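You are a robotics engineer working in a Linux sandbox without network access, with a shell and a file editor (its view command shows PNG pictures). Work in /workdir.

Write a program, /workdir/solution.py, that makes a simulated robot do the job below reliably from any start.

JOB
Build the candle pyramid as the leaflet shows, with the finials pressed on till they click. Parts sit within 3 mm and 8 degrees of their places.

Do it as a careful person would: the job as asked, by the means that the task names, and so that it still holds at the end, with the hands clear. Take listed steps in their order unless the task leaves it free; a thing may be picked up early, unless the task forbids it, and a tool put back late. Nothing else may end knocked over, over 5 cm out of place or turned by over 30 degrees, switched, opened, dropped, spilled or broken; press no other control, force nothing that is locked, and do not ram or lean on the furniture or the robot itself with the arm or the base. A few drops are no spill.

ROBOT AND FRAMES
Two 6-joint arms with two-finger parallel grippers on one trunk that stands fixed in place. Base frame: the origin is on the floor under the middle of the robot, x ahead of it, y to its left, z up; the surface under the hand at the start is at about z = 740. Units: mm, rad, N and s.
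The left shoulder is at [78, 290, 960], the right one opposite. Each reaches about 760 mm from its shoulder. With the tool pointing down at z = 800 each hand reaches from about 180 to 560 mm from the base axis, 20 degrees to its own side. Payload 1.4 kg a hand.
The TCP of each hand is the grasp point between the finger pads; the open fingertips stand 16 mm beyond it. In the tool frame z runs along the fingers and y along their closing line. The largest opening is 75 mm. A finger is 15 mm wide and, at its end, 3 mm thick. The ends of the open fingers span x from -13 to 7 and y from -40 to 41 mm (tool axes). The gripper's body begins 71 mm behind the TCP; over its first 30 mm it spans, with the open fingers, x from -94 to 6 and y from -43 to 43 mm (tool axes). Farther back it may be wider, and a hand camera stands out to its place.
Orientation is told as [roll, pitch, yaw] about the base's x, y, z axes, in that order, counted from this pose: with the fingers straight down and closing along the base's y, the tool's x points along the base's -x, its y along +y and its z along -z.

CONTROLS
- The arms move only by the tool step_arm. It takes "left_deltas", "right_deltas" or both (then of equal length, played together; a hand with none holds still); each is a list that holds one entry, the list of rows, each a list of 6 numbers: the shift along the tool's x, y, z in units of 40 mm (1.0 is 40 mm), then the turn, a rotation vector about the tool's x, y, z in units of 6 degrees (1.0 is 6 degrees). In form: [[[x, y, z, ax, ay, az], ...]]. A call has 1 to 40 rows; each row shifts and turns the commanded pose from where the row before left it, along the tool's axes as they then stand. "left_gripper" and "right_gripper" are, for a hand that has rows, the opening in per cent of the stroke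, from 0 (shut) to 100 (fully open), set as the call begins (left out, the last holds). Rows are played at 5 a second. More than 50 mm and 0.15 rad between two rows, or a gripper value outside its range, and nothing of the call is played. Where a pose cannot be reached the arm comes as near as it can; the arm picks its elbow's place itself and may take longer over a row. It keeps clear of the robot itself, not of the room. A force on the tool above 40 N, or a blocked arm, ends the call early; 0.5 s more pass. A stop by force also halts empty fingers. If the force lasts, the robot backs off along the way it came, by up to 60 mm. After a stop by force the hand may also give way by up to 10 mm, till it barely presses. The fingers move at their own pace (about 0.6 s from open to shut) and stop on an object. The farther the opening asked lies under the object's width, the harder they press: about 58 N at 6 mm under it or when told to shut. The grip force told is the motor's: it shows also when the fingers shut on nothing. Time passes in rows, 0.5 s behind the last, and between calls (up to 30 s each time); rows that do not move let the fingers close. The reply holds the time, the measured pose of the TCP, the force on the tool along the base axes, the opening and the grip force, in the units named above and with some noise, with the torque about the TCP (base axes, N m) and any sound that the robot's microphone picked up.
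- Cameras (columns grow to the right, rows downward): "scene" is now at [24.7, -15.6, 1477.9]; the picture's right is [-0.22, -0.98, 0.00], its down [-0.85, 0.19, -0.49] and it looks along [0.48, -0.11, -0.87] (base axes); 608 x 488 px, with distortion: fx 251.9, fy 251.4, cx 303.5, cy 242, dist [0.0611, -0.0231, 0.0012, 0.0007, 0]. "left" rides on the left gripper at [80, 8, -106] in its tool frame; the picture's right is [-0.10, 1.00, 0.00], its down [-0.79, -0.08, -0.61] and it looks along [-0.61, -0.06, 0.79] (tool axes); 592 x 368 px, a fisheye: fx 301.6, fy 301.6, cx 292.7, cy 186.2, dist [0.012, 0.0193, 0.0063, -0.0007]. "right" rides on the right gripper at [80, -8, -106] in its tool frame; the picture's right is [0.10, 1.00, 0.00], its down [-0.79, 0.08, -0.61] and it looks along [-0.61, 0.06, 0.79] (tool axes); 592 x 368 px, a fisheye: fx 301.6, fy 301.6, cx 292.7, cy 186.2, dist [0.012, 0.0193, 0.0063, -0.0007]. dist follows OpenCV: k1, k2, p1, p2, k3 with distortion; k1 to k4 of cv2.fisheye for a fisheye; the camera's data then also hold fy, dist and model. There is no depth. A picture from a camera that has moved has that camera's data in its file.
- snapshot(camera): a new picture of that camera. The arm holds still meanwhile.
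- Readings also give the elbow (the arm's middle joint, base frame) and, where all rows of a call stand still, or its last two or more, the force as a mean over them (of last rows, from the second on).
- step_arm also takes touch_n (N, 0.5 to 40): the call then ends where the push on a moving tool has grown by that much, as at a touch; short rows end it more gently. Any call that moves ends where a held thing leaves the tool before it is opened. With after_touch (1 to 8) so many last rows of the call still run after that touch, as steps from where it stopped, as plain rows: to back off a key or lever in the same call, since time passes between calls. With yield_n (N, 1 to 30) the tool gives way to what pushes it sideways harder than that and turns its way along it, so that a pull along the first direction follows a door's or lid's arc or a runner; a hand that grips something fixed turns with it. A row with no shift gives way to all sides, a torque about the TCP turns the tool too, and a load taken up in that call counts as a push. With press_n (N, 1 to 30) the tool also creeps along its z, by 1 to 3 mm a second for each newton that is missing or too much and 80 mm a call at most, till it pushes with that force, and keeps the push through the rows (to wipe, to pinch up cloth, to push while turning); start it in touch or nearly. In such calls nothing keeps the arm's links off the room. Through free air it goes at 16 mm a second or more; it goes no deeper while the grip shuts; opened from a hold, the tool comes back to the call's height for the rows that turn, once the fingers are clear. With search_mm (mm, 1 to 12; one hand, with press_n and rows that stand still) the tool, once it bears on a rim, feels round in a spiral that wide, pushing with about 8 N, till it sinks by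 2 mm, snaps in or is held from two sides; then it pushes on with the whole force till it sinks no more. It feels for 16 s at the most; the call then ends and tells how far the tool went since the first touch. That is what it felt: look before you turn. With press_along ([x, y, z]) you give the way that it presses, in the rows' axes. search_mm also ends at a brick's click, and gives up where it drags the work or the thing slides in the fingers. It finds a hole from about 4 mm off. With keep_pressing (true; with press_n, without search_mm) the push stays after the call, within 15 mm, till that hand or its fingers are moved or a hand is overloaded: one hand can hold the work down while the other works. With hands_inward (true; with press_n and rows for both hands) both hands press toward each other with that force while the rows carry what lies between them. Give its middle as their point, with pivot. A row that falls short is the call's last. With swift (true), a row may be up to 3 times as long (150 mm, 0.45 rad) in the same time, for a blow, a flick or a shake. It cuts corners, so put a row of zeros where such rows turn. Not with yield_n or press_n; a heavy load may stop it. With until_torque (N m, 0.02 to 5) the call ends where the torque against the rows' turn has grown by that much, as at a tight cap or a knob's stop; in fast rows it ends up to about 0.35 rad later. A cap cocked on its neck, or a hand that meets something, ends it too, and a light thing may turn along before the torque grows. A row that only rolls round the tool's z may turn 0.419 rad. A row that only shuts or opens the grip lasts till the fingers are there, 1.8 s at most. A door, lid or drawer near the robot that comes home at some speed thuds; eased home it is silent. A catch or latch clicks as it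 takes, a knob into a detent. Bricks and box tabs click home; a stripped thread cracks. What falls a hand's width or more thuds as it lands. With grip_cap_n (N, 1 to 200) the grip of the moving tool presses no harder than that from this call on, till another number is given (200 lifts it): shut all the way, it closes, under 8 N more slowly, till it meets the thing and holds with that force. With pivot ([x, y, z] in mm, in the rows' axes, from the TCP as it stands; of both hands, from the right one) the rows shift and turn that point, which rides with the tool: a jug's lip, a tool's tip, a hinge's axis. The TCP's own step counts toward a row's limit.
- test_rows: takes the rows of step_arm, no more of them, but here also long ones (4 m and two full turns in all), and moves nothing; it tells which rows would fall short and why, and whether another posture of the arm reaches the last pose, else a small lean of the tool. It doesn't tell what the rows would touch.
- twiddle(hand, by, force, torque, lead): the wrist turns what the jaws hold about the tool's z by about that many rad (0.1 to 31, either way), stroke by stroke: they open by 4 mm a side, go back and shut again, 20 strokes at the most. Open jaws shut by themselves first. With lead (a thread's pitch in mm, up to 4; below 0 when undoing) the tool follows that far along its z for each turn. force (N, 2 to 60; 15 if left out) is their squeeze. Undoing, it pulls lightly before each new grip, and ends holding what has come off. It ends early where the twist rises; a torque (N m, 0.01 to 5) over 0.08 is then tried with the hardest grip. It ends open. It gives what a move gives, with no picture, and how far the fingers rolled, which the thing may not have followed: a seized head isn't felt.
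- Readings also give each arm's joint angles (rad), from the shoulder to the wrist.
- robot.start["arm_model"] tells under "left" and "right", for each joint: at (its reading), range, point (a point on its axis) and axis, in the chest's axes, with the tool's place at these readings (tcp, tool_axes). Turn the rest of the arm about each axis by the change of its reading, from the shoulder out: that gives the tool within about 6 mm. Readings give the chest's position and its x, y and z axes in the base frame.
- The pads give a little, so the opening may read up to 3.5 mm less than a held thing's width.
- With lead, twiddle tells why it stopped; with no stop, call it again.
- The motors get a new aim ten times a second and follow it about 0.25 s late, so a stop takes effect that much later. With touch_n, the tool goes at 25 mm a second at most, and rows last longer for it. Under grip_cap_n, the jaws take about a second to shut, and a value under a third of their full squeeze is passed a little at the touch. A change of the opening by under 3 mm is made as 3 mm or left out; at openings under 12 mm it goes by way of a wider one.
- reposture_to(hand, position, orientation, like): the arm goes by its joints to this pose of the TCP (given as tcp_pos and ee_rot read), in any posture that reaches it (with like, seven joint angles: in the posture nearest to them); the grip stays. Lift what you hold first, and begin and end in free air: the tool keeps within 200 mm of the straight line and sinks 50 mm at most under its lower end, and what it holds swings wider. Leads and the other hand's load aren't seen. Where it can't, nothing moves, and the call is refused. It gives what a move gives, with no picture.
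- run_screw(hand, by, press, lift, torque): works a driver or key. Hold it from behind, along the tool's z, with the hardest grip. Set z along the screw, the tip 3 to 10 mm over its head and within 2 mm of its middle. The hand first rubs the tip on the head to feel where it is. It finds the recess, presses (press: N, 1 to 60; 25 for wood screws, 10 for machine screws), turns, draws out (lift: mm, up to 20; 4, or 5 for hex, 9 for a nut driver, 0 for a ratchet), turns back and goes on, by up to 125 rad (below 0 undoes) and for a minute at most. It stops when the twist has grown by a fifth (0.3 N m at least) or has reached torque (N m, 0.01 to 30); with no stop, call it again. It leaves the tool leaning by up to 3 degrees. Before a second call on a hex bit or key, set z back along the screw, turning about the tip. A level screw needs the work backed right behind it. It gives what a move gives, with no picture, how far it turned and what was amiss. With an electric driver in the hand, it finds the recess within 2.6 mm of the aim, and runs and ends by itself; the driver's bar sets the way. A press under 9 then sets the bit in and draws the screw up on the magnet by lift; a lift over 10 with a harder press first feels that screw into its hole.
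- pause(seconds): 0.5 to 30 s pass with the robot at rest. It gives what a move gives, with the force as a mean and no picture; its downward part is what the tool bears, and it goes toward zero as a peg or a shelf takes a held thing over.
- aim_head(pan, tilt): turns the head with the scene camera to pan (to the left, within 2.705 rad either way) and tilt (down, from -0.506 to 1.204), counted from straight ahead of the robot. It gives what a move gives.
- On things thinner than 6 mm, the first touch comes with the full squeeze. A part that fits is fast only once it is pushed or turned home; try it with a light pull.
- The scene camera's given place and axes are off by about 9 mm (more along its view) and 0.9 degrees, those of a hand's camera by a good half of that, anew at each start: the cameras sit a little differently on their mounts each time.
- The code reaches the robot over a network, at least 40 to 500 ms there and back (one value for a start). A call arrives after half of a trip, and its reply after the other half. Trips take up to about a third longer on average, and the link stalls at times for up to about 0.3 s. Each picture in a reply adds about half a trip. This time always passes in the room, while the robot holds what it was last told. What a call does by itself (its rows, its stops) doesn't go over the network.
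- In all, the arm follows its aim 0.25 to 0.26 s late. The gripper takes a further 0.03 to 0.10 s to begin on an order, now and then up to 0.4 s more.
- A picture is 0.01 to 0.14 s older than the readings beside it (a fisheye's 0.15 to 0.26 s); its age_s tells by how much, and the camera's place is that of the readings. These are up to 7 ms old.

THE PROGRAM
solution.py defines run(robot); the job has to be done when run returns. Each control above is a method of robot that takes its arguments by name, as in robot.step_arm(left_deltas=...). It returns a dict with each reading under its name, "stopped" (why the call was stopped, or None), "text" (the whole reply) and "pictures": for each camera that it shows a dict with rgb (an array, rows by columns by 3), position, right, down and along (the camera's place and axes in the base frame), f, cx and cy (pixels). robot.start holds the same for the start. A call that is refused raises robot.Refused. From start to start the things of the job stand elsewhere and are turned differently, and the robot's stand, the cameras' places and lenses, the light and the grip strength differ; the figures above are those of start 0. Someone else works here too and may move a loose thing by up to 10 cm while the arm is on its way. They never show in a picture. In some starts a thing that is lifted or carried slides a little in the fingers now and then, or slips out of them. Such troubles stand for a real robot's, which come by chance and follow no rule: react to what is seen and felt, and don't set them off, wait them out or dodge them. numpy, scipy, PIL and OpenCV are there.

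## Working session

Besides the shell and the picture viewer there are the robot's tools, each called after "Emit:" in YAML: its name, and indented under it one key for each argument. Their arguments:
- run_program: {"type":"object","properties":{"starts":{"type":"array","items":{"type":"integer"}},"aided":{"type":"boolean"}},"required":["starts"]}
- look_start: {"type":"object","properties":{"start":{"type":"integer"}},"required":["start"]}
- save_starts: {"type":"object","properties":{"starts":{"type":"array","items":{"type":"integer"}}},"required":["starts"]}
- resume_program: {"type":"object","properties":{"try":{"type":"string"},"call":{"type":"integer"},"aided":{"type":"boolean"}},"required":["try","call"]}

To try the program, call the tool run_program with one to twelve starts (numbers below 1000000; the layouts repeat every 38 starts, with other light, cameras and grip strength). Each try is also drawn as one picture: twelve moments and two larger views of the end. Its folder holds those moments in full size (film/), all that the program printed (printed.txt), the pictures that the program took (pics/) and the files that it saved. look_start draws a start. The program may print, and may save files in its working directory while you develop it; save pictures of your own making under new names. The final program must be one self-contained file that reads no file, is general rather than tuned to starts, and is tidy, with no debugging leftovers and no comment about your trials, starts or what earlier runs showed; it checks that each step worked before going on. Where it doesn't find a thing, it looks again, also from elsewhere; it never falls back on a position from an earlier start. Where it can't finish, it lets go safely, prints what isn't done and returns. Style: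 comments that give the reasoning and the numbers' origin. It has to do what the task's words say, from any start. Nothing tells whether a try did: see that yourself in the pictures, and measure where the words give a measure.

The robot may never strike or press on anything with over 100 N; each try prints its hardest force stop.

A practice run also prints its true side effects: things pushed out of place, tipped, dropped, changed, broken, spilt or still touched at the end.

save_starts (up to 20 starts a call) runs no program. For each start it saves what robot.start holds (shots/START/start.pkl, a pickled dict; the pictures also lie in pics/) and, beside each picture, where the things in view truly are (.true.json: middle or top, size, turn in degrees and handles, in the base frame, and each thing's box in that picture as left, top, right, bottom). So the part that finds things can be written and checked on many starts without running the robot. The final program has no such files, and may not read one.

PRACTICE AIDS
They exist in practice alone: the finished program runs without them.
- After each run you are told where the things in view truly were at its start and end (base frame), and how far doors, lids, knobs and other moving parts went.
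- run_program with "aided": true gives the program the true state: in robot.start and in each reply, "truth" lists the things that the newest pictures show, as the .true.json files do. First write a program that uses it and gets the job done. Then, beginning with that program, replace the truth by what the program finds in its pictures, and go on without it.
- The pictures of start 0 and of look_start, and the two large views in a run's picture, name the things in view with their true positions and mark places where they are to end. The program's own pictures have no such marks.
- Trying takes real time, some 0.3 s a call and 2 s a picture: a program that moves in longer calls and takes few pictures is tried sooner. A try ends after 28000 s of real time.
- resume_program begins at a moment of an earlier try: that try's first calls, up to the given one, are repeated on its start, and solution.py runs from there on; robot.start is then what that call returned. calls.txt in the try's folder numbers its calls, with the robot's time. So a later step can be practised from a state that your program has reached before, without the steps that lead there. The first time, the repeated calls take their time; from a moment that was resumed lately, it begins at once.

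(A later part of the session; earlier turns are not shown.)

```bash
cd /workdir && cat src/p3*.py
```

```text
# ---------------------------------------------------------------- pictures

def sample(image, pixels):
    """The image between its pixels, at an array of (column, row) pairs with three axes."""
    return cv2.remap(image, pixels.astype(np.float32), None, cv2.INTER_CUBIC, borderMode=cv2.BORDER_REPLICATE)


class View(Node):
    """One picture, as a node at its camera. Its screens are the hands, as they stood at the time."""

    def __init__(self, picture, local, slack, parent=None):
        super().__init__(local, slack, parent)
        self.rgb = np.asarray(picture["rgb"], np.uint8)
        self.size = np.array(self.rgb.shape[1::-1])
        self.focal = np.array([picture["f"], picture.get("fy", picture["f"])])
        self.centre = np.array([picture["cx"], picture["cy"]])
        self.lens, self.fisheye = picture["dist"], picture["model"] == "fisheye"
        self.bench, self.shade, self.screens = np.array([-0.14, -0.17, 4.35]), np.zeros((1, 1), np.float32), []
        self.balance()

    def screen_with(self, things):
        self.screens = [Thing(thing.shape, inverse(self.pose) @ thing.pose, FIXED, self) for thing in things]

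    def clear_of(self, things):
        """A mask of the pixels that none of the things covers."""
        mask = np.ones(self.rgb.shape[:2], np.uint8)
        for thing in things:
            pose = inverse(self.pose) @ thing.pose
            for points in thing.shape.skins:
                points = moved(pose, points)
                if (points[:, 2] > 0).sum() > 2:
                    cv2.fillConvexPoly(mask, cv2.convexHull(np.int32(self.pixels(points[points[:, 2] > 0]) + 0.5)), 0)
        return cv2.erode(mask, np.ones((5, 5)), borderValue=0)

    def pixels(self, points):
        """Where points, given in the camera's frame, are in the picture."""
        k = self.lens
        if self.fisheye:
            off_axis = np.hypot(points[..., 0], points[..., 1]) + 1e-9
            angle = np.arctan2(off_axis, points[..., 2]).clip(None, 1.6)
            u = angle ** 2
            flat = points[..., :2] * (angle * np.polyval([*k[::-1], 1], u) / off_axis)[..., None]
        else:
            x, y = np.moveaxis(points[..., :2] / points[..., 2:].clip(1), -1, 0)
            u = (x * x + y * y).clip(None, 3.5)
            gain = np.polyval([k[4], k[1], k[0], 1], u)
            flat = np.stack([x * gain + 2 * k[2] * x * y + k[3] * (u + 2 * x * x),
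                             y * gain + 2 * k[3] * x * y + k[2] * (u + 2 * y * y)], -1)
        return flat * self.focal + self.centre

    def project(self, points):
        return self.pixels(moved(inverse(self.pose), points))

    def shows(self, pixels, border=3):
        return ((pixels > border) & (pixels < self.size - 1 - border)).all(-1)

    def tints(self):
        """For each pixel the three numbers of its colour, and how much shade lies on the bench near it."""
        red, green, blue = cv2.split(cv2.GaussianBlur(self.rgb.astype(np.float32), (0, 0), 0.8) + 3)
        return cv2.merge([np.log(red / green), np.log(blue / green), np.log((red + green + blue) / 3),
                          cv2.resize(self.shade, red.shape[::-1])])

    def balance(self):
        """Finds the bench's tint in this picture, starting from the usual one, and the shade on it."""
        tints = self.tints()[2::4, 2::4]
        for width in (0.10, 0.06, 0.04):
            near = np.linalg.norm(tints[..., :2] - self.bench[:2], axis=2) < width
            if near.mean() > 0.02:
                self.bench = np.r_[np.median(tints[near, :2], 0), np.percentile(tints[near, 2], 70)]
        near = np.linalg.norm(tints[..., :2] - self.bench[:2], axis=2) < 0.12
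        total, weight = (cv2.GaussianBlur(near * value, (0, 0), 2.5) for value in (self.bench[2] - tints[..., 2], 1.0))
        self.shade = np.float32(total / (weight + 0.05)).clip(0)

    def likeness(self, colour, tints=None):
        """How well each pixel goes with the colour, lit or shaded, from 0 to 1."""
        model, tints = np.float32(COLOURS[colour]), self.tints() if tints is None else tints
        off = tints[..., :3] - np.float32(self.bench) - model[:3]
        off[..., 2] += np.clip(-off[..., 2], 0, tints[..., 3])
        return 1 / (1 + (((off / model[3:]) ** 2).sum(-1) / 6) ** 3)

    def contrast(self):
        """Brightness and two colour differences, since shading changes the latter less."""
        mix = np.float32([[1 / 3, 1 / 3, 1 / 3], [1, -1, 0], [0.35, 0.35, -0.7]])
        return cv2.GaussianBlur(cv2.transform(self.rgb.astype(np.float32), mix), (0, 0), 0.6)


class Fit:
    """Lays a shape's outline over the edges in a picture.

    It leaves the pose in the camera's frame, the information matrix of that pose, and the
    quality: about the share of the outline that has an edge with the right colour inside.
    """
    EDGE_NOISE = 0.7    # px; well over one edge's scatter, as neighbouring points err alike
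    SHADED = 165.0      # so near the camera a thing is under the hand, too dark to show its colour
    FEWEST = 12

    def __init__(self, view, shape, guess, covariance, screens):
        self.view, self.shape, self.guess, self.pose, self.screens = view, shape, guess, guess, screens
        self.contrast, self.tints = view.contrast(), view.tints()
        self.covariance = covariance + 1e-10 * np.eye(6)
        self.information, self.pull = np.zeros((6, 6)), np.zeros(6)
        self.quality = 0.0
        if self.draw() and self.search(1.0) > 6 and self.draw():
            self.search(0.25)
        for reach in (3.0, 2.0, 1.5):
            if not self.draw():
                return
            self.refine(reach)

    def draw(self):
        """Works out the visible outline in pixels and how a twist of the shape moves it."""
        view, pose = self.view, self.pose
        spacing = 2.5 * np.linalg.norm(moved(pose, self.shape.middle)) / view.focal[0]
        rows = self.shape.outline(inverse(pose)[:3, 3], spacing)
        whole = max(len(rows), 1)
        rows = rows[view.shows(view.pixels(moved(pose, rows[:, :3])))]
        for shape, into in self.screens:
            rows = rows[~shape.hides(moved(into @ pose, rows[:, :3]), into[:3, 3], 1.0)]
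        self.count, self.share = len(rows), len(rows) / whole
        points = rows[:, :3]
        self.pixels = view.pixels(moved(pose, points))
        by_shift = (view.pixels(moved(pose, points[:, None] + 0.01 * np.eye(3))) - self.pixels[:, None]) / 0.01
        by_shift = by_shift.transpose(0, 2, 1)
        self.flow = np.concatenate([by_shift, np.cross(points[:, None], by_shift)], -1)
        along, out = (np.einsum("nij,nj->ni", by_shift, rows[:, k:k + 3]) for k in (3, 6))
        across = unit(along[:, ::-1] * [1, -1])
        self.normals = across * np.sign((across * out).sum(1, keepdims=True))
        # Spinning a turned part about its own axis leaves its outline where it is.
        self.flow[np.abs(np.cross(points, rows[:, 6:9])[:, 2]) < 1e-6, :, 5] = 0
        self.colours = rows[:, 9].astype(int)
        return self.count >= self.FEWEST

    def search(self, scale):
        """Tries many poses, ever closer around the best ones; returns how far in px it looked."""
        pick = slice(None, None, self.count // 160 + 1)
        pixels, normals, colours = self.pixels[pick], self.normals[pick], self.colours[pick]
        root = np.linalg.cholesky(self.covariance) * scale
        flow = self.flow[pick] @ root
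        spread, axes = np.linalg.eigh(np.einsum("nij,nik->jk", flow, flow) / len(flow))
        spread, flow = np.sqrt(spread.clip(1e-9)), np.float32(flow @ axes)
        if spread.max() < 0.6:
            return 0
        low = np.maximum(pixels.min(0) - 4 * spread.max() - 8, 0).astype(int)
        high = np.minimum(pixels.max(0) + 4 * spread.max() + 8, self.view.size).astype(int)
        window = np.s_[low[1]:high[1], low[0]:high[0]]
        contrast = self.contrast[window]
        dx, dy = (cv2.Sobel(contrast, -1, *order, scale=1 / 8) for order in ((1, 0), (0, 1)))
        edges = [self.strength(np.linalg.norm(dx * np.float32(x) + dy * np.float32(y), axis=2), contrast[..., 0])
                 for x, y, _ in level(np.arange(8) * np.pi / 8)]
        edges = [np.maximum(edge - 0.6 * edges[k - 4], 0) for k, edge in enumerate(edges)]
        kinds, kind = np.unique(colours, return_inverse=True)
        fills = [self.view.likeness(COLOUR_NAMES[k], self.tints[window]) for k in kinds]
        slant = np.round(bearing(normals) * 8 / np.pi).astype(int) % 8
        random = np.random.default_rng(0)
        best, blur, width = np.zeros((1, 6)), np.clip(spread.max() / 3, 1, 8), np.full(6, 1.4)
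        while blur > 0.6:
            size = np.ones((int(blur) // 2 * 2 + 1,) * 2)
            maps = np.stack([cv2.GaussianBlur(cv2.dilate(edge, size), (0, 0), 0.7 * blur) for edge in edges]
                            + [cv2.GaussianBlur(fill, (0, 0), 0.7 * blur) for fill in fills])

            def read(layer, at):
                at = np.clip(at + np.float32(0.5 - low), 0, np.float32(high - low - 1)).astype(np.int32)
                return maps[layer, at[..., 1], at[..., 0]].mean(1)

            for _ in range(2):
                tries = np.r_[best, best[random.integers(len(best), size=600)] + random.normal(size=(600, 6)) * width]
                at = np.float32(pixels) + (flow @ np.float32(tries.T)).transpose(2, 0, 1)
                step = np.float32(normals * (1 + 0.6 * blur))
                score = read(slant, at) + 0.8 * read(8 + kind, at - step) - 0.5 * read(8 + kind, at + step)
                best = tries[np.argsort(0.004 * (tries ** 2).sum(1) - score)[:8]]
                width = np.minimum(0.7 * blur / spread, 0.5)
            blur /= 1.8
        self.pose = self.pose @ twist(root @ axes @ (best[0] * (spread > 0.3)))
        return spread.max()

    @staticmethod
    def strength(slope, brightness):
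        """From 0 to 1; half at a step per px of about three times the grain."""
        ratio = (slope / (1.5 + 0.03 * brightness)) ** 2
        return ratio / (1 + ratio)

    def refine(self, reach):
        """One robust least-squares step toward the nearest clear edges within the reach (px)."""
        offsets = np.arange(-4.5, 4.6, 0.5)
        spots = self.pixels[:, None] + offsets[:, None] * self.normals[:, None]
        sideways = (self.normals[:, ::-1] * [1, -1])[:, None]
        strips = np.mean([sample(self.contrast, spots + sideways * s) for s in (-0.9, 0, 0.9)], 0)
        slope = np.linalg.norm(strips[:, 2:] - strips[:, :-2], axis=2)
        before, here, after, offsets = slope[:, :-2], slope[:, 1:-1], slope[:, 2:], offsets[2:-2]
        merit = here * ((here >= before) & (here > after)) * np.exp(-(offsets / reach) ** 2 / 2)
        peak = np.arange(self.count), merit.argmax(1)
        bend = np.minimum(before + after - 2 * here, -1e-6)
        self.gaps = offsets[peak[1]] + ((before - after) / bend)[peak].clip(-1, 1) / 4
        inside = sample(self.tints, (self.pixels + (self.gaps[:, None].clip(-1, 1) - 1.8) * self.normals)[:, None])[:, 0]
        fill = np.zeros(self.count)
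        for k in np.unique(self.colours):
            fill[self.colours == k] = self.view.likeness(COLOUR_NAMES[k], inside[self.colours == k])
        if np.linalg.norm(moved(self.pose, self.shape.middle)) < self.SHADED:
            fill = 0.6 + 0.4 * fill
        clear = self.strength(here[peak], strips[:, 9, 0]) * (merit[peak] > 0)
        # A seventh unknown lets the whole outline swell, as blur and gloss make it do.
        rates = np.c_[np.einsum("ni,nij->nj", self.normals, self.flow), np.ones(self.count)]
        prior = np.zeros((7, 7))
        prior[:6, :6], prior[6, 6] = np.linalg.inv(self.covariance), 1 / 0.3 ** 2
        drift, step = np.r_[twist_of(inverse(self.guess) @ self.pose), 0], np.zeros(7)
        for _ in range(4):
            self.weights = clear * (0.3 + 0.7 * fill) / (1 + ((self.gaps - rates @ step) / (0.4 * reach)) ** 4)
            weighted = rates.T * self.weights / self.EDGE_NOISE ** 2
            step = np.linalg.solve(weighted @ rates + prior, weighted @ self.gaps - prior @ drift)
        normal, pull = weighted @ rates, weighted @ (self.gaps - rates[:, :6] @ step[:6])
        swell = normal[:6, 6] / (normal[6, 6] + prior[6, 6])
        self.information, self.pull = normal[:6, :6] - np.outer(swell, normal[6, :6]), pull[:6] - swell * pull[6]
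        self.pose = self.pose @ twist(step[:6])
        close = clear / (1 + (self.gaps - rates @ step) ** 4)
        self.quality = (close * (0.25 + 0.75 * fill)).mean()


def screens_of(view, thing, others):
    """What may hide some of the thing, each shape with the camera's pose in its frame."""
    eye, sight = view.place, thing.middle - view.place
    screens = []
    for other in others + view.screens:
        middle = other.middle - eye
        share = np.clip(middle @ sight / (sight @ sight), 0, 1)
        if other is not thing and np.linalg.norm(middle - share * sight) < other.shape.reach + share * thing.shape.reach:
            screens.append((other.shape, inverse(other.pose) @ view.pose))
    return screens


def unhidden(points, eye, others):
    """The share of the points that can be seen from the eye."""
    seen, sight = np.ones(len(points), bool), points.mean(0) - eye
    for other in others:
        if np.linalg.norm(np.cross(other.middle - eye, unit(sight))) < other.shape.reach + np.ptp(points, axis=0).max():
            into = inverse(other.pose)
            seen &= ~other.shape.hides(moved(into, points), moved(into, eye), 0.5)
    return seen.mean()


def visible(view, thing, others):
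    """The share of the thing that the view should show."""
    points = thing.shape.skin[::len(thing.shape.skin) // 30 + 1]
    points = moved(inverse(view.pose) @ thing.pose, points)
    seen = view.shows(view.pixels(points), 6)
    for shape, into in screens_of(view, thing, others) if seen.any() else ():
        seen &= ~shape.hides(moved(into, points), into[:3, 3], -0.5)
    return seen.mean()


GOOD = 0.42


def measure(pairs, others):
    """Fits each (view, thing) pair in turn and lets all nodes that they hang on take up the misfit.

    This is a Kalman filter over the nodes' slack. It returns the fits; poor ones change nothing.
    """
    nodes = list(dict.fromkeys(node for view, thing in pairs for node in view.chain() + thing.chain()))
    covariance = np.diag(np.ravel([node.slack for node in nodes]) ** 2)
    fits = []
    for view, thing in pairs:
        into = inverse(thing.pose)
        rates = np.hstack([adjoint(into @ node.slack_frame()) * ((node in thing.chain()) - (node in view.chain()))
                           for node in nodes])
        spread = rates @ covariance @ rates.T
        fit = Fit(view, thing.shape, inverse(into @ view.pose), spread, screens_of(view, thing, others))
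        fits.append(fit)
        if fit.quality > GOOD:
            gain = covariance @ rates.T @ np.linalg.inv(np.eye(6) + fit.information @ spread)
            steps = gain @ (fit.information @ twist_of(inverse(fit.guess) @ fit.pose) + fit.pull)
            covariance = covariance - gain @ fit.information @ rates @ covariance
            covariance = (covariance + covariance.T) / 2
            for node, step in zip(nodes, steps.reshape(-1, 6)):
                node.adjust(step)
    return fits


GRID_STEP = 4.0
GRID = np.stack(np.meshgrid(np.arange(120, 900, GRID_STEP), np.arange(-520, 580, GRID_STEP), TABLE, indexing="ij"), -1)[:, :, 0]


def probes(shape, pose):
    """Points in a posed shape and points beside it, as rows of (point, number of its colour, weight)."""
    random, count = np.random.default_rng(0), max(40, int(shape.reach))
    points = random.uniform(shape.skin.min(0), shape.skin.max(0), (40 * count, 3))
    depths = np.array([solid.distance(points) for solid in shape.solids])
    within = np.flatnonzero(depths.min(0) < 0)[:count]
    colours = np.array([COLOUR_NAMES.index(solid.colour) for solid in shape.solids])[depths.argmin(0)[within]]
    inside, skin = moved(pose, points[within]), moved(pose, shape.skin)
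    around = random.uniform(skin.min(0) - 16, skin.max(0) + 16, (15 * count, 3))[:, :2]
    around = around[np.abs(cKDTree(skin[:, :2]).query(around)[0] - 13) < 3][:count]
    nearest = cKDTree(inside[:, :2]).query(around, 8)[1][np.arange(len(around)), np.arange(len(around)) % 8]
    return np.r_[np.c_[inside, colours, np.full(len(inside), 1 / len(inside))],
                 np.c_[around, inside[nearest, 2], colours[nearest], np.full(len(around), -1 / len(around))]]


class Evidence:
    """How well several pictures agree on a colour in the space over the bench, known things left out."""

    def __init__(self, views, known):
        self.views, self.layers, self.likenesses = views, {}, {}
        self.masks = [np.float32(view.clear_of(view.screens + known)) for view in views]

    def slices(self, colour, height):
        """For each picture, over the grid at that height: the likeness where it is seen, and whether it is."""
        if colour not in self.likenesses:
            self.likenesses[colour] = [cv2.merge([view.likeness(colour) * mask, mask])
                                       for view, mask in zip(self.views, self.masks)]
        return np.array([cv2.remap(image, np.float32(view.project(GRID + UP * height)), None, cv2.INTER_LINEAR)
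                         for view, image in zip(self.views, self.likenesses[colour])])

    def layer(self, colour, height):
        if (colour, height) not in self.layers:
            total = self.slices(colour, height).sum(0)
            self.layers[colour, height] = total[..., 0] / (total[..., 1] + 0.1 * len(self.views))
        return self.layers[colour, height]

    def likely_poses(self, shape, rests):
        """The places where the colours go best with the shape in one of its resting poses, best first."""
        poses, scores = [], []
        for rest in rests:
            period = 360 if tilt_of(rest) > 0.1 else 360 // shape.repeats if shape.repeats == 2 else 1
            rows = probes(shape, rest)
            for rotation in turn_z(np.arange(0, period, 30 if shape.reach < 45 else 10) * DEG):
                cells = np.round(rows[:, :3] @ rotation.T / GRID_STEP).astype(int)[:, :2]
                poses.append(frame(rotation=rotation) @ rest)
                scores.append(sum(np.float32(weight) * np.roll(self.layer(COLOUR_NAMES[int(colour)], 10 * max(round(z / 10), 1) - 1),
                                                   -cell, (0, 1)) for cell, (z, colour, weight) in zip(cells, rows[:, 2:])))
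        best, which = np.max(scores, 0), np.argmax(scores, 0)
        peaks = np.argwhere((best == ndimage.maximum_filter(best, 7)) & (best > max(0.1, 0.3 * best.max())))
        return [(best[i, j], shifted(poses[which[i, j]], GRID[i, j])) for i, j in sorted(peaks, key=lambda at: -best[tuple(at)])]
```

```bash
cd /workdir && cat src/p4*.py
```

```text
# ---------------------------------------------------------------- arms

# Lengths and ranges follow from the robot's arm model. The joints are, in this order: swivel,
# shoulder, elbow, wrist, sideways wrist and roll, signed so that both arms are alike.
LINKS, KINK = np.array([264.0, np.hypot(60, 245), 74.0]), np.arctan2(60, 245)
TOOL = np.array([44.0, 0.0, 166.4])
# The elbow is kept bent: near straight, the least error in an aim swings it far, or flips it.
LOWEST = np.array([-2.0, -1.535, KINK + 0.3, -1.535, -1.535, -2.059])
HIGHEST = np.array([2.0, 2.059, 3.0, 1.535, 1.535, 2.059])


def slopes(angles):
    """How far upper arm, forearm and wrist link lean from straight up."""
    return np.cumsum(angles[..., 1:4], -1) - [0, KINK, 0]


def skeleton(angles):
    """The elbow and the two wrist joints, counted from the arm's root."""
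    out, up = (np.cumsum(LINKS * part(slopes(angles)), -1)[..., None] for part in (np.sin, np.cos))
    return (20 + out) * level(angles[..., :1]) + up * UP


def tool_pose(angles):
    rotation = turn_z(angles[..., 0]) @ turn_y(slopes(angles)[..., 2]) @ turn_x(angles[..., 4]) @ turn_z(angles[..., 5])
    return frame(skeleton(angles)[..., 2, :] + rotation @ TOOL, rotation)


def tool_angles(pose):
    """The inverse of tool_pose. Out of reach, the elbow comes out straight, which is past its range."""
    joint = pose[..., :3, 3] - pose[..., :3, :3] @ TOOL
    swivel = bearing(joint)
    rest = turn_z(-swivel) @ pose[..., :3, :3]
    slope = np.arctan2(rest[..., 0, 2], rest[..., 2, 2]) % (2 * np.pi)
    out = np.hypot(joint[..., 0], joint[..., 1]) - 20 - LINKS[2] * np.sin(slope)
    up = joint[..., 2] - LINKS[2] * np.cos(slope)
    bend = np.arccos(np.clip((out ** 2 + up ** 2 - LINKS[:2] @ LINKS[:2]) / (2 * LINKS[0] * LINKS[1]), -1, 1))
    shoulder = np.arctan2(out, up) - np.arctan2(LINKS[1] * np.sin(bend), LINKS[0] + LINKS[1] * np.cos(bend))
    return np.stack([swivel, shoulder, bend + KINK, slope - shoulder - bend - KINK,
                     -np.arcsin(rest[..., 1, 2].clip(-1, 1)), np.arctan2(rest[..., 1, 0], rest[..., 1, 1])], -1)


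def leeway(angles):
    """How far the joints are from the ends of their ranges, at the least."""
    return np.minimum(angles - LOWEST, HIGHEST - angles).min(-1)


def weight_levers(angles):
    """About how the hand's weight loads each joint, scaled to a range of order one."""
    sines = np.sin(slopes(angles))
    wrist = (LINKS[2] + 80 * np.cos(angles[..., 4])) * sines[..., 2]
    elbow = wrist + LINKS[1] * sines[..., 1]
    shoulder = elbow + LINKS[0] * sines[..., 0]
    sideways = np.sin(angles[..., 4]) * np.cos(slopes(angles)[..., 2])
    return np.stack([0 * wrist, (shoulder - 350) / 400, elbow / 250 - 1, wrist / 150, sideways, 0 * wrist], -1)


def between(start, end, count):
    return start + (end - start) * np.arange(1, count + 1)[:, None] / count


def strides(start, end, length, angle):
    """How many steps of at most that length and turn the tool needs between two sets of joint angles."""
    poses = tool_pose(np.linspace(start, end, 7))
    steps = twist_of(inverse(poses[:-1]) @ poses[1:]).reshape(-1, 2, 3)
    return int((6 * np.linalg.norm(steps, axis=2) / [length, angle]).max()) + 1


class Calibration:
    """What an arm's readings get wrong, as numbers in units of their usual size."""
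    SIZES = np.r_[np.array([1.5, 1.5, 1.5, 4, 2.5, 3]) * DEG,   # zero of each joint
                  np.full(4, 0.7 * DEG),                        # sag of the four loaded joints
                  np.full(3, 0.001),                            # play of the wrist's joints
                  12, 12, 5,                                    # place of the arm's root
                  sigmas(1, 3, 0.25, 0.1)]                      # the tool, where its camera sees it
    USUAL_PLAY = np.array([3.3, 0, 0, 2.2, 2.2, 1.5]) / 1000

    def __init__(self, side, numbers):
        self.numbers = numbers
        self.zeros, sag, play, root, seat = np.split(numbers * self.SIZES, [6, 10, 13, 16])
        self.sag, self.play = np.r_[0, sag, 0], self.USUAL_PLAY + np.r_[0, 0, 0, play]
        self.root, self.seat = root + [60, 300 * side, 960], twist(seat)

    def pose(self, angles):
        return shifted(tool_pose(angles + self.zeros + self.sag * weight_levers(angles)), self.root) @ self.seat

    def angles(self, pose):
        true = tool_angles(shifted(pose @ inverse(self.seat), -self.root))
        angles = true - self.zeros
        angles -= self.sag * weight_levers(angles - self.sag * weight_levers(angles))
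        return np.where(true[..., 2:3] > KINK + 1e-3, angles, true)


class Stopped(Trouble):
    """The robot ended a move before its last row."""


class Arm(Node):
    """One arm. As a node it is the true pose of its tool, as well as that is known.

    A joint moves only while its aim leads it by more than its friction allows. So a joint that
    is to move gets that lead, and one that is to stay gets too little, which locks it. What is
    read is the motor, which has play; so a locked motor is still held to a known side of its play.
    """
    STIFFNESS = np.array([80, 80, 80, 10, 10, 10]) * 1000.0     # N mm / rad, from pushes on the bench
    HOLD = np.array([0.6, 0, 0, 0.25, 0.5, 0.5])                # of the friction; weight does it for the others
    LOADED = np.array([0, 0.88, 0.7, 0.3, 0, 0])                # how friction grows with the weight's lever
    GIVE = 0.25                                                 # mm / N by which the readings sink under a push
    SCATTER = 0.6                                               # mm by which the robot misses each new aim

    def __init__(self, robot, name):
        super().__init__(np.eye(4), sigmas(2.5, 2, 0.3, 0.3))
        self.robot, self.name, self.side = robot, name, 1 if name == "left" else -1
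        self.calibration = Calibration(self.side, np.zeros(len(Calibration.SIZES)))
        # The camera's nominal seat, as the robot's description gives it.
        self.mount = frame([80, 8 * self.side, -106], turn_z((90 + 5.6 * self.side) * DEG) @ turn_x(-37.66 * DEG))
        self.fingers = [Thing(shape, np.eye(4), FIXED, self) for shape in FINGERS]
        self.hand = self.fingers + [Thing(PALM, np.eye(4), FIXED, self)]
        self.parked = np.array([0.7 * self.side, 0.1, 1.65, 1.2, 0, 0])
        self.held, self.clicked = None, False
        self.trim = np.eye(4)
        self.sense = np.ones(6)     # to which side of its play each motor is held
        # For each joint: the lead at which it rests unloaded, and the further lead that friction takes.
        self.leads = np.c_[np.zeros(6), [0.0135, 0.026, 0.019, 0.022, 0.022, 0.017]]
        self.doubt = np.tile(np.diag([0.005, 0.005]) ** 2, (6, 1, 1))
        self.read(robot.start)
        self.aim = self.motors

    def motors_in(self, reply):
        """The joint readings, sharpened with the tool's pose, which is told in finer steps."""
        told, flip = reply[self.name + "_joint angles"], -self.side
        angles = np.array([flip * told[0], told[1], told[3], told[4], flip * (told[5] - np.pi / 2), flip * told[6]])
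        rotation = Rotation.from_euler("xyz", reply[self.name + "_ee_rot"]).as_matrix() @ attitude(0, 0)
        pose = frame(np.subtract(reply[self.name + "_tcp_pos"], [60, 300 * self.side, 960]), rotation)
        misfits = twist_of(inverse(pose) @ tool_pose(angles + 1e-5 * np.eye(7, 6))) / np.repeat([0.1, 0.001], 3)
        rates = np.r_[(misfits[:6] - misfits[6]).T / 1e-5, np.eye(6) / 0.0006]
        return angles - np.linalg.lstsq(rates, np.r_[misfits[6], np.zeros(6)], rcond=None)[0]

    def read(self, reply):
        self.motors = self.motors_in(reply)
        self.opening = reply[self.name + "_opening"]
        for side, finger in zip((-1, 1), self.fingers):
            finger.local = frame([0, side * self.opening / 2, 0])
        self.local = self.pose_at(self.angles)

    @property
    def angles(self):
        return self.motors - self.calibration.play * self.sense

    def is_parked(self):
        return np.abs(self.angles - self.parked).max() < 0.1

    def pose_at(self, angles):
        pose = self.calibration.pose(angles)
        return frame(pose[..., :3, 3] + self.trim[:3, 3], self.trim[:3, :3] @ pose[..., :3, :3])

    def angles_at(self, pose):
        return self.calibration.angles(frame(pose[..., :3, 3] - self.trim[:3, 3], self.trim[:3, :3].T @ pose[..., :3, :3]))

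    def keep_trim(self):
        """Keeps what a look has changed in the tool's pose, for the moves near here."""
        plain = self.calibration.pose(self.angles)
        self.trim = frame(self.local[:3, 3] - plain[:3, 3], self.local[:3, :3] @ plain[:3, :3].T)

    def drop_trim(self):
        self.trim = np.eye(4)
        self.local = self.pose_at(self.angles)

    def rates(self, point):
        """How a point that rides with the tool moves with each joint, in mm / rad."""
        places = moved(self.pose_at(self.angles + 1e-5 * np.eye(6)), moved(inverse(self.pose), point)[None])
        return (places[:, 0] - point).T / 1e-5

    def play(self, aims, opening=None):
        """Sends aims for the joints as rows, split where a row would be over the robot's limits."""
        rows = [self.aim]
        for aim in np.clip(aims, LOWEST + 0.003, HIGHEST - 0.003):
            rows.extend(between(rows[-1], aim, strides(rows[-1], aim, 48, 0.145)))
        poses = tool_pose(np.array(rows))
        deltas = (twist_of(inverse(poses[:-1]) @ poses[1:]) / np.repeat([40, 6 * DEG], 3)).round(7)
        grip = {} if opening is None else {self.name + "_gripper": float(np.clip(opening / 0.75, 0, 100))}
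        for first in range(0, len(deltas), 40):
            reply = self.robot.step_arm(**{self.name + "_deltas": [deltas[first:first + 40].tolist()]}, **grip)
            self.clicked |= any(sound in str(reply.get("heard")) for sound in ("snap", "click"))
            if reply.get("heard") or reply["stopped"]: note(" HEARD", reply.get("heard"), reply["stopped"])  #DEV
            if reply["stopped"] or "as far as the arm can" in reply["text"]:
                self.read(reply)
                self.aim = self.motors.copy()
                self.doubt[:, 0, 0] += 0.03 ** 2
                raise Stopped(f"the {self.name} arm stopped: {reply['stopped'] or 'a row fell short'}")
        self.aim = rows[-1]
        self.read(reply)

    def scatter(self):
        """By how much each joint misses: its share of the robot's scatter, and its own stick and slip."""
        steps = tool_angles(shifted(tool_pose(self.angles), 0.01 * np.eye(3))) - self.angles
        return np.hypot(np.linalg.norm(steps, axis=0) * self.SCATTER / 0.01, 0.0015)

    def follow(self, path, opening=None, learn=True):
        """Moves the joints through a path, a row to each point. Contact would spoil the learning."""
        start = here = self.angles
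        rest, hold, way, aims = self.leads[:, 0], self.HOLD * self.sense, np.zeros(6), []
        for goal in path:
            way = np.where(np.abs(goal - here) > 0.001, np.sign(goal - here), way)
            here = np.where(way * (goal - here) > 0, goal, here)
            friction = self.leads[:, 1] * self.loading(here)
            if not aims:
                # A first row takes up the play and most of the friction, so that all joints set off together.
                aims.append(start + rest + friction * np.where(way, 0.75 * way, hold))
            aims.append(here + rest + friction * np.where(way, way, hold))
        self.play(aims + [aims[-1], here + rest + friction * hold], opening)
        self.doubt += np.diag([0.002, 0.003]) ** 2 * (np.abs(here - start).max() + 0.03)
        if learn:
            self.learn(aims[-1], way * self.loading(here))

    def loading(self, angles):
        return 1 + self.LOADED * weight_levers(angles)

    def learn(self, aim, way):
        """A Kalman step on the leads of the joints that have just been sent that way."""
        scatter = self.scatter()
        for joint in np.flatnonzero(way):
            rate = np.array([1, way[joint]])
            spread = np.sqrt(rate @ self.doubt[joint] @ rate + scatter[joint] ** 2)
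            gain = self.doubt[joint] @ rate / spread ** 2
            self.leads[joint] += gain * np.clip(aim[joint] - self.angles[joint] - rate @ self.leads[joint], -3 * spread, 3 * spread)
            self.doubt[joint] -= np.outer(gain, rate @ self.doubt[joint])

    def sweep(self, goal, opening=None):
        """Moves briskly to a set of joint angles. There the motors are held the way they bear the hand's weight."""
        start = self.angles
        heights = moved(tool_pose(goal + self.calibration.zeros + 1e-3 * np.eye(7, 6)), np.array([[-25, 0, -100]]))[:, 0, 2]
        self.sense = np.where(heights[:6] > heights[6] - 1e-9, 1, -1)
        shares = np.cumsum([0.35, 0.7] + [1] * max(strides(start, goal, 36, 0.11) - 2, 0) + [0.65, 0.3, 0.1])
        self.follow(start + (goal - start) * shares[:, None] / shares[-1], opening)

    def glide(self, goal, stride=10.0, **options):
        """Moves the tool in a straight line, by that many mm a row, and eases in at the end."""
        step = twist_of(inverse(self.pose) @ goal)
        shares = np.cumsum([1] * int(max(np.linalg.norm(step[:3]) / stride, np.linalg.norm(step[3:]) / 0.05)) + [0.7, 0.3])
        path = self.angles_at(self.pose @ np.array([twist(step * share / shares[-1]) for share in shares]))
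        if leeway(path).min() < -0.01:
            raise Trouble(f"the {self.name} arm does not reach")
        self.follow(path, **options)

    def settle(self, goal, point, within, along=1.3, askew=1.2 * DEG):
        """Nudges the tool till a point that rides with it is within so many mm of where the goal puts it.

        Along the shoulder's arc it may be off by more, since the shoulder is what lowers it in the end.
        """
        point, boost = moved(inverse(self.pose), point), np.zeros(6)
        for attempt in range(14):
            miss = moved(goal, point) - moved(self.pose, point)
            tilt = turn_vector(self.pose[:3, :3] @ goal[:3, :3].T)
            if attempt < 8 and (np.linalg.norm(tilt) > 1.3 * askew or np.linalg.norm(miss) > 6):
                self.follow(between(self.angles, self.angles_at(goal), 3))
                continue
            arc = unit(self.rates(moved(self.pose, point))[:, 1])
            if np.linalg.norm(np.cross(miss, arc)) < within and abs(miss @ arc) < max(within, along):
                break
            step, before = self.nudge(goal, moved(self.pose, point), within, along, askew), self.angles
            self.follow(between(before, before + step + np.sign(step) * boost, 2))
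            boost = np.where(np.abs(self.angles - before) < 0.0007, boost + 0.0008, 0) * (step != 0)
        note("    settle", attempt, miss, tilt / DEG)  #DEV

    def nudge(self, goal, point, within, along, askew):
        """The step of the shoulder and two more joints that mends the miss with the least scatter and tilt."""
        miss, rates = moved(goal @ inverse(self.pose), point) - point, self.rates(point)
        tilt, arc = turn_vector(self.pose[:3, :3] @ goal[:3, :3].T), unit(rates[:, 1])
        axes = turn_vector(self.pose_at(self.angles + 1e-5 * np.eye(6))[:, :3, :3] @ self.pose[:3, :3].T) / 1e-5
        levers = np.linalg.norm(np.cross(rates.T, arc), axis=1)
        scatter, choices = self.scatter() * np.hypot(levers, 0.3 * arc @ rates), []
        for pair in itertools.combinations((0, 2, 3, 4, 5), 2):
            step = np.zeros(6)
            step[[1, *pair]] = np.linalg.lstsq(rates[:, [1, *pair]], miss, rcond=1e-6)[0]
            step[np.abs(step) * levers < 0.6 * within] = 0
            rest = (miss - rates @ step) @ arc
            step[1] = rest / np.linalg.norm(rates[:, 1])
            cost = (scatter[step != 0] ** 2).sum() + ((miss - rates @ step) ** 2).sum()
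            cost += (np.linalg.norm(tilt + step @ axes) / askew) ** 4
            step[1] *= abs(rest) > 0.7 * along
            choices.append((cost, np.sign(step) * np.maximum(np.abs(step), 0.0011)))
        return min(choices, key=lambda choice: choice[0])[1]

    def dip(self, depth, point):
        """Lowers the point by the shoulder alone, since one joint cannot stray from its arc."""
        self.follow(between(self.angles, self.angles - np.eye(6)[1] * depth / self.rates(point)[2, 1], 3), learn=False)

    def relax(self):
        self.follow([self.angles], learn=False)

    def grip(self, opening):
        self.play([self.aim] * 4, opening)

    def push(self, force, point):
        """Pushes straight down at a point with that force, through the joints' stiffness."""
        torques = self.rates(point).T @ (-force * UP)
        lead = torques / self.STIFFNESS
        friction = self.leads[:, 1] * self.loading(self.angles)
        aim = self.motors + self.leads[:, 0] + lead + np.clip(lead, -friction, friction)
        self.play(between(self.aim, aim, 4))
```

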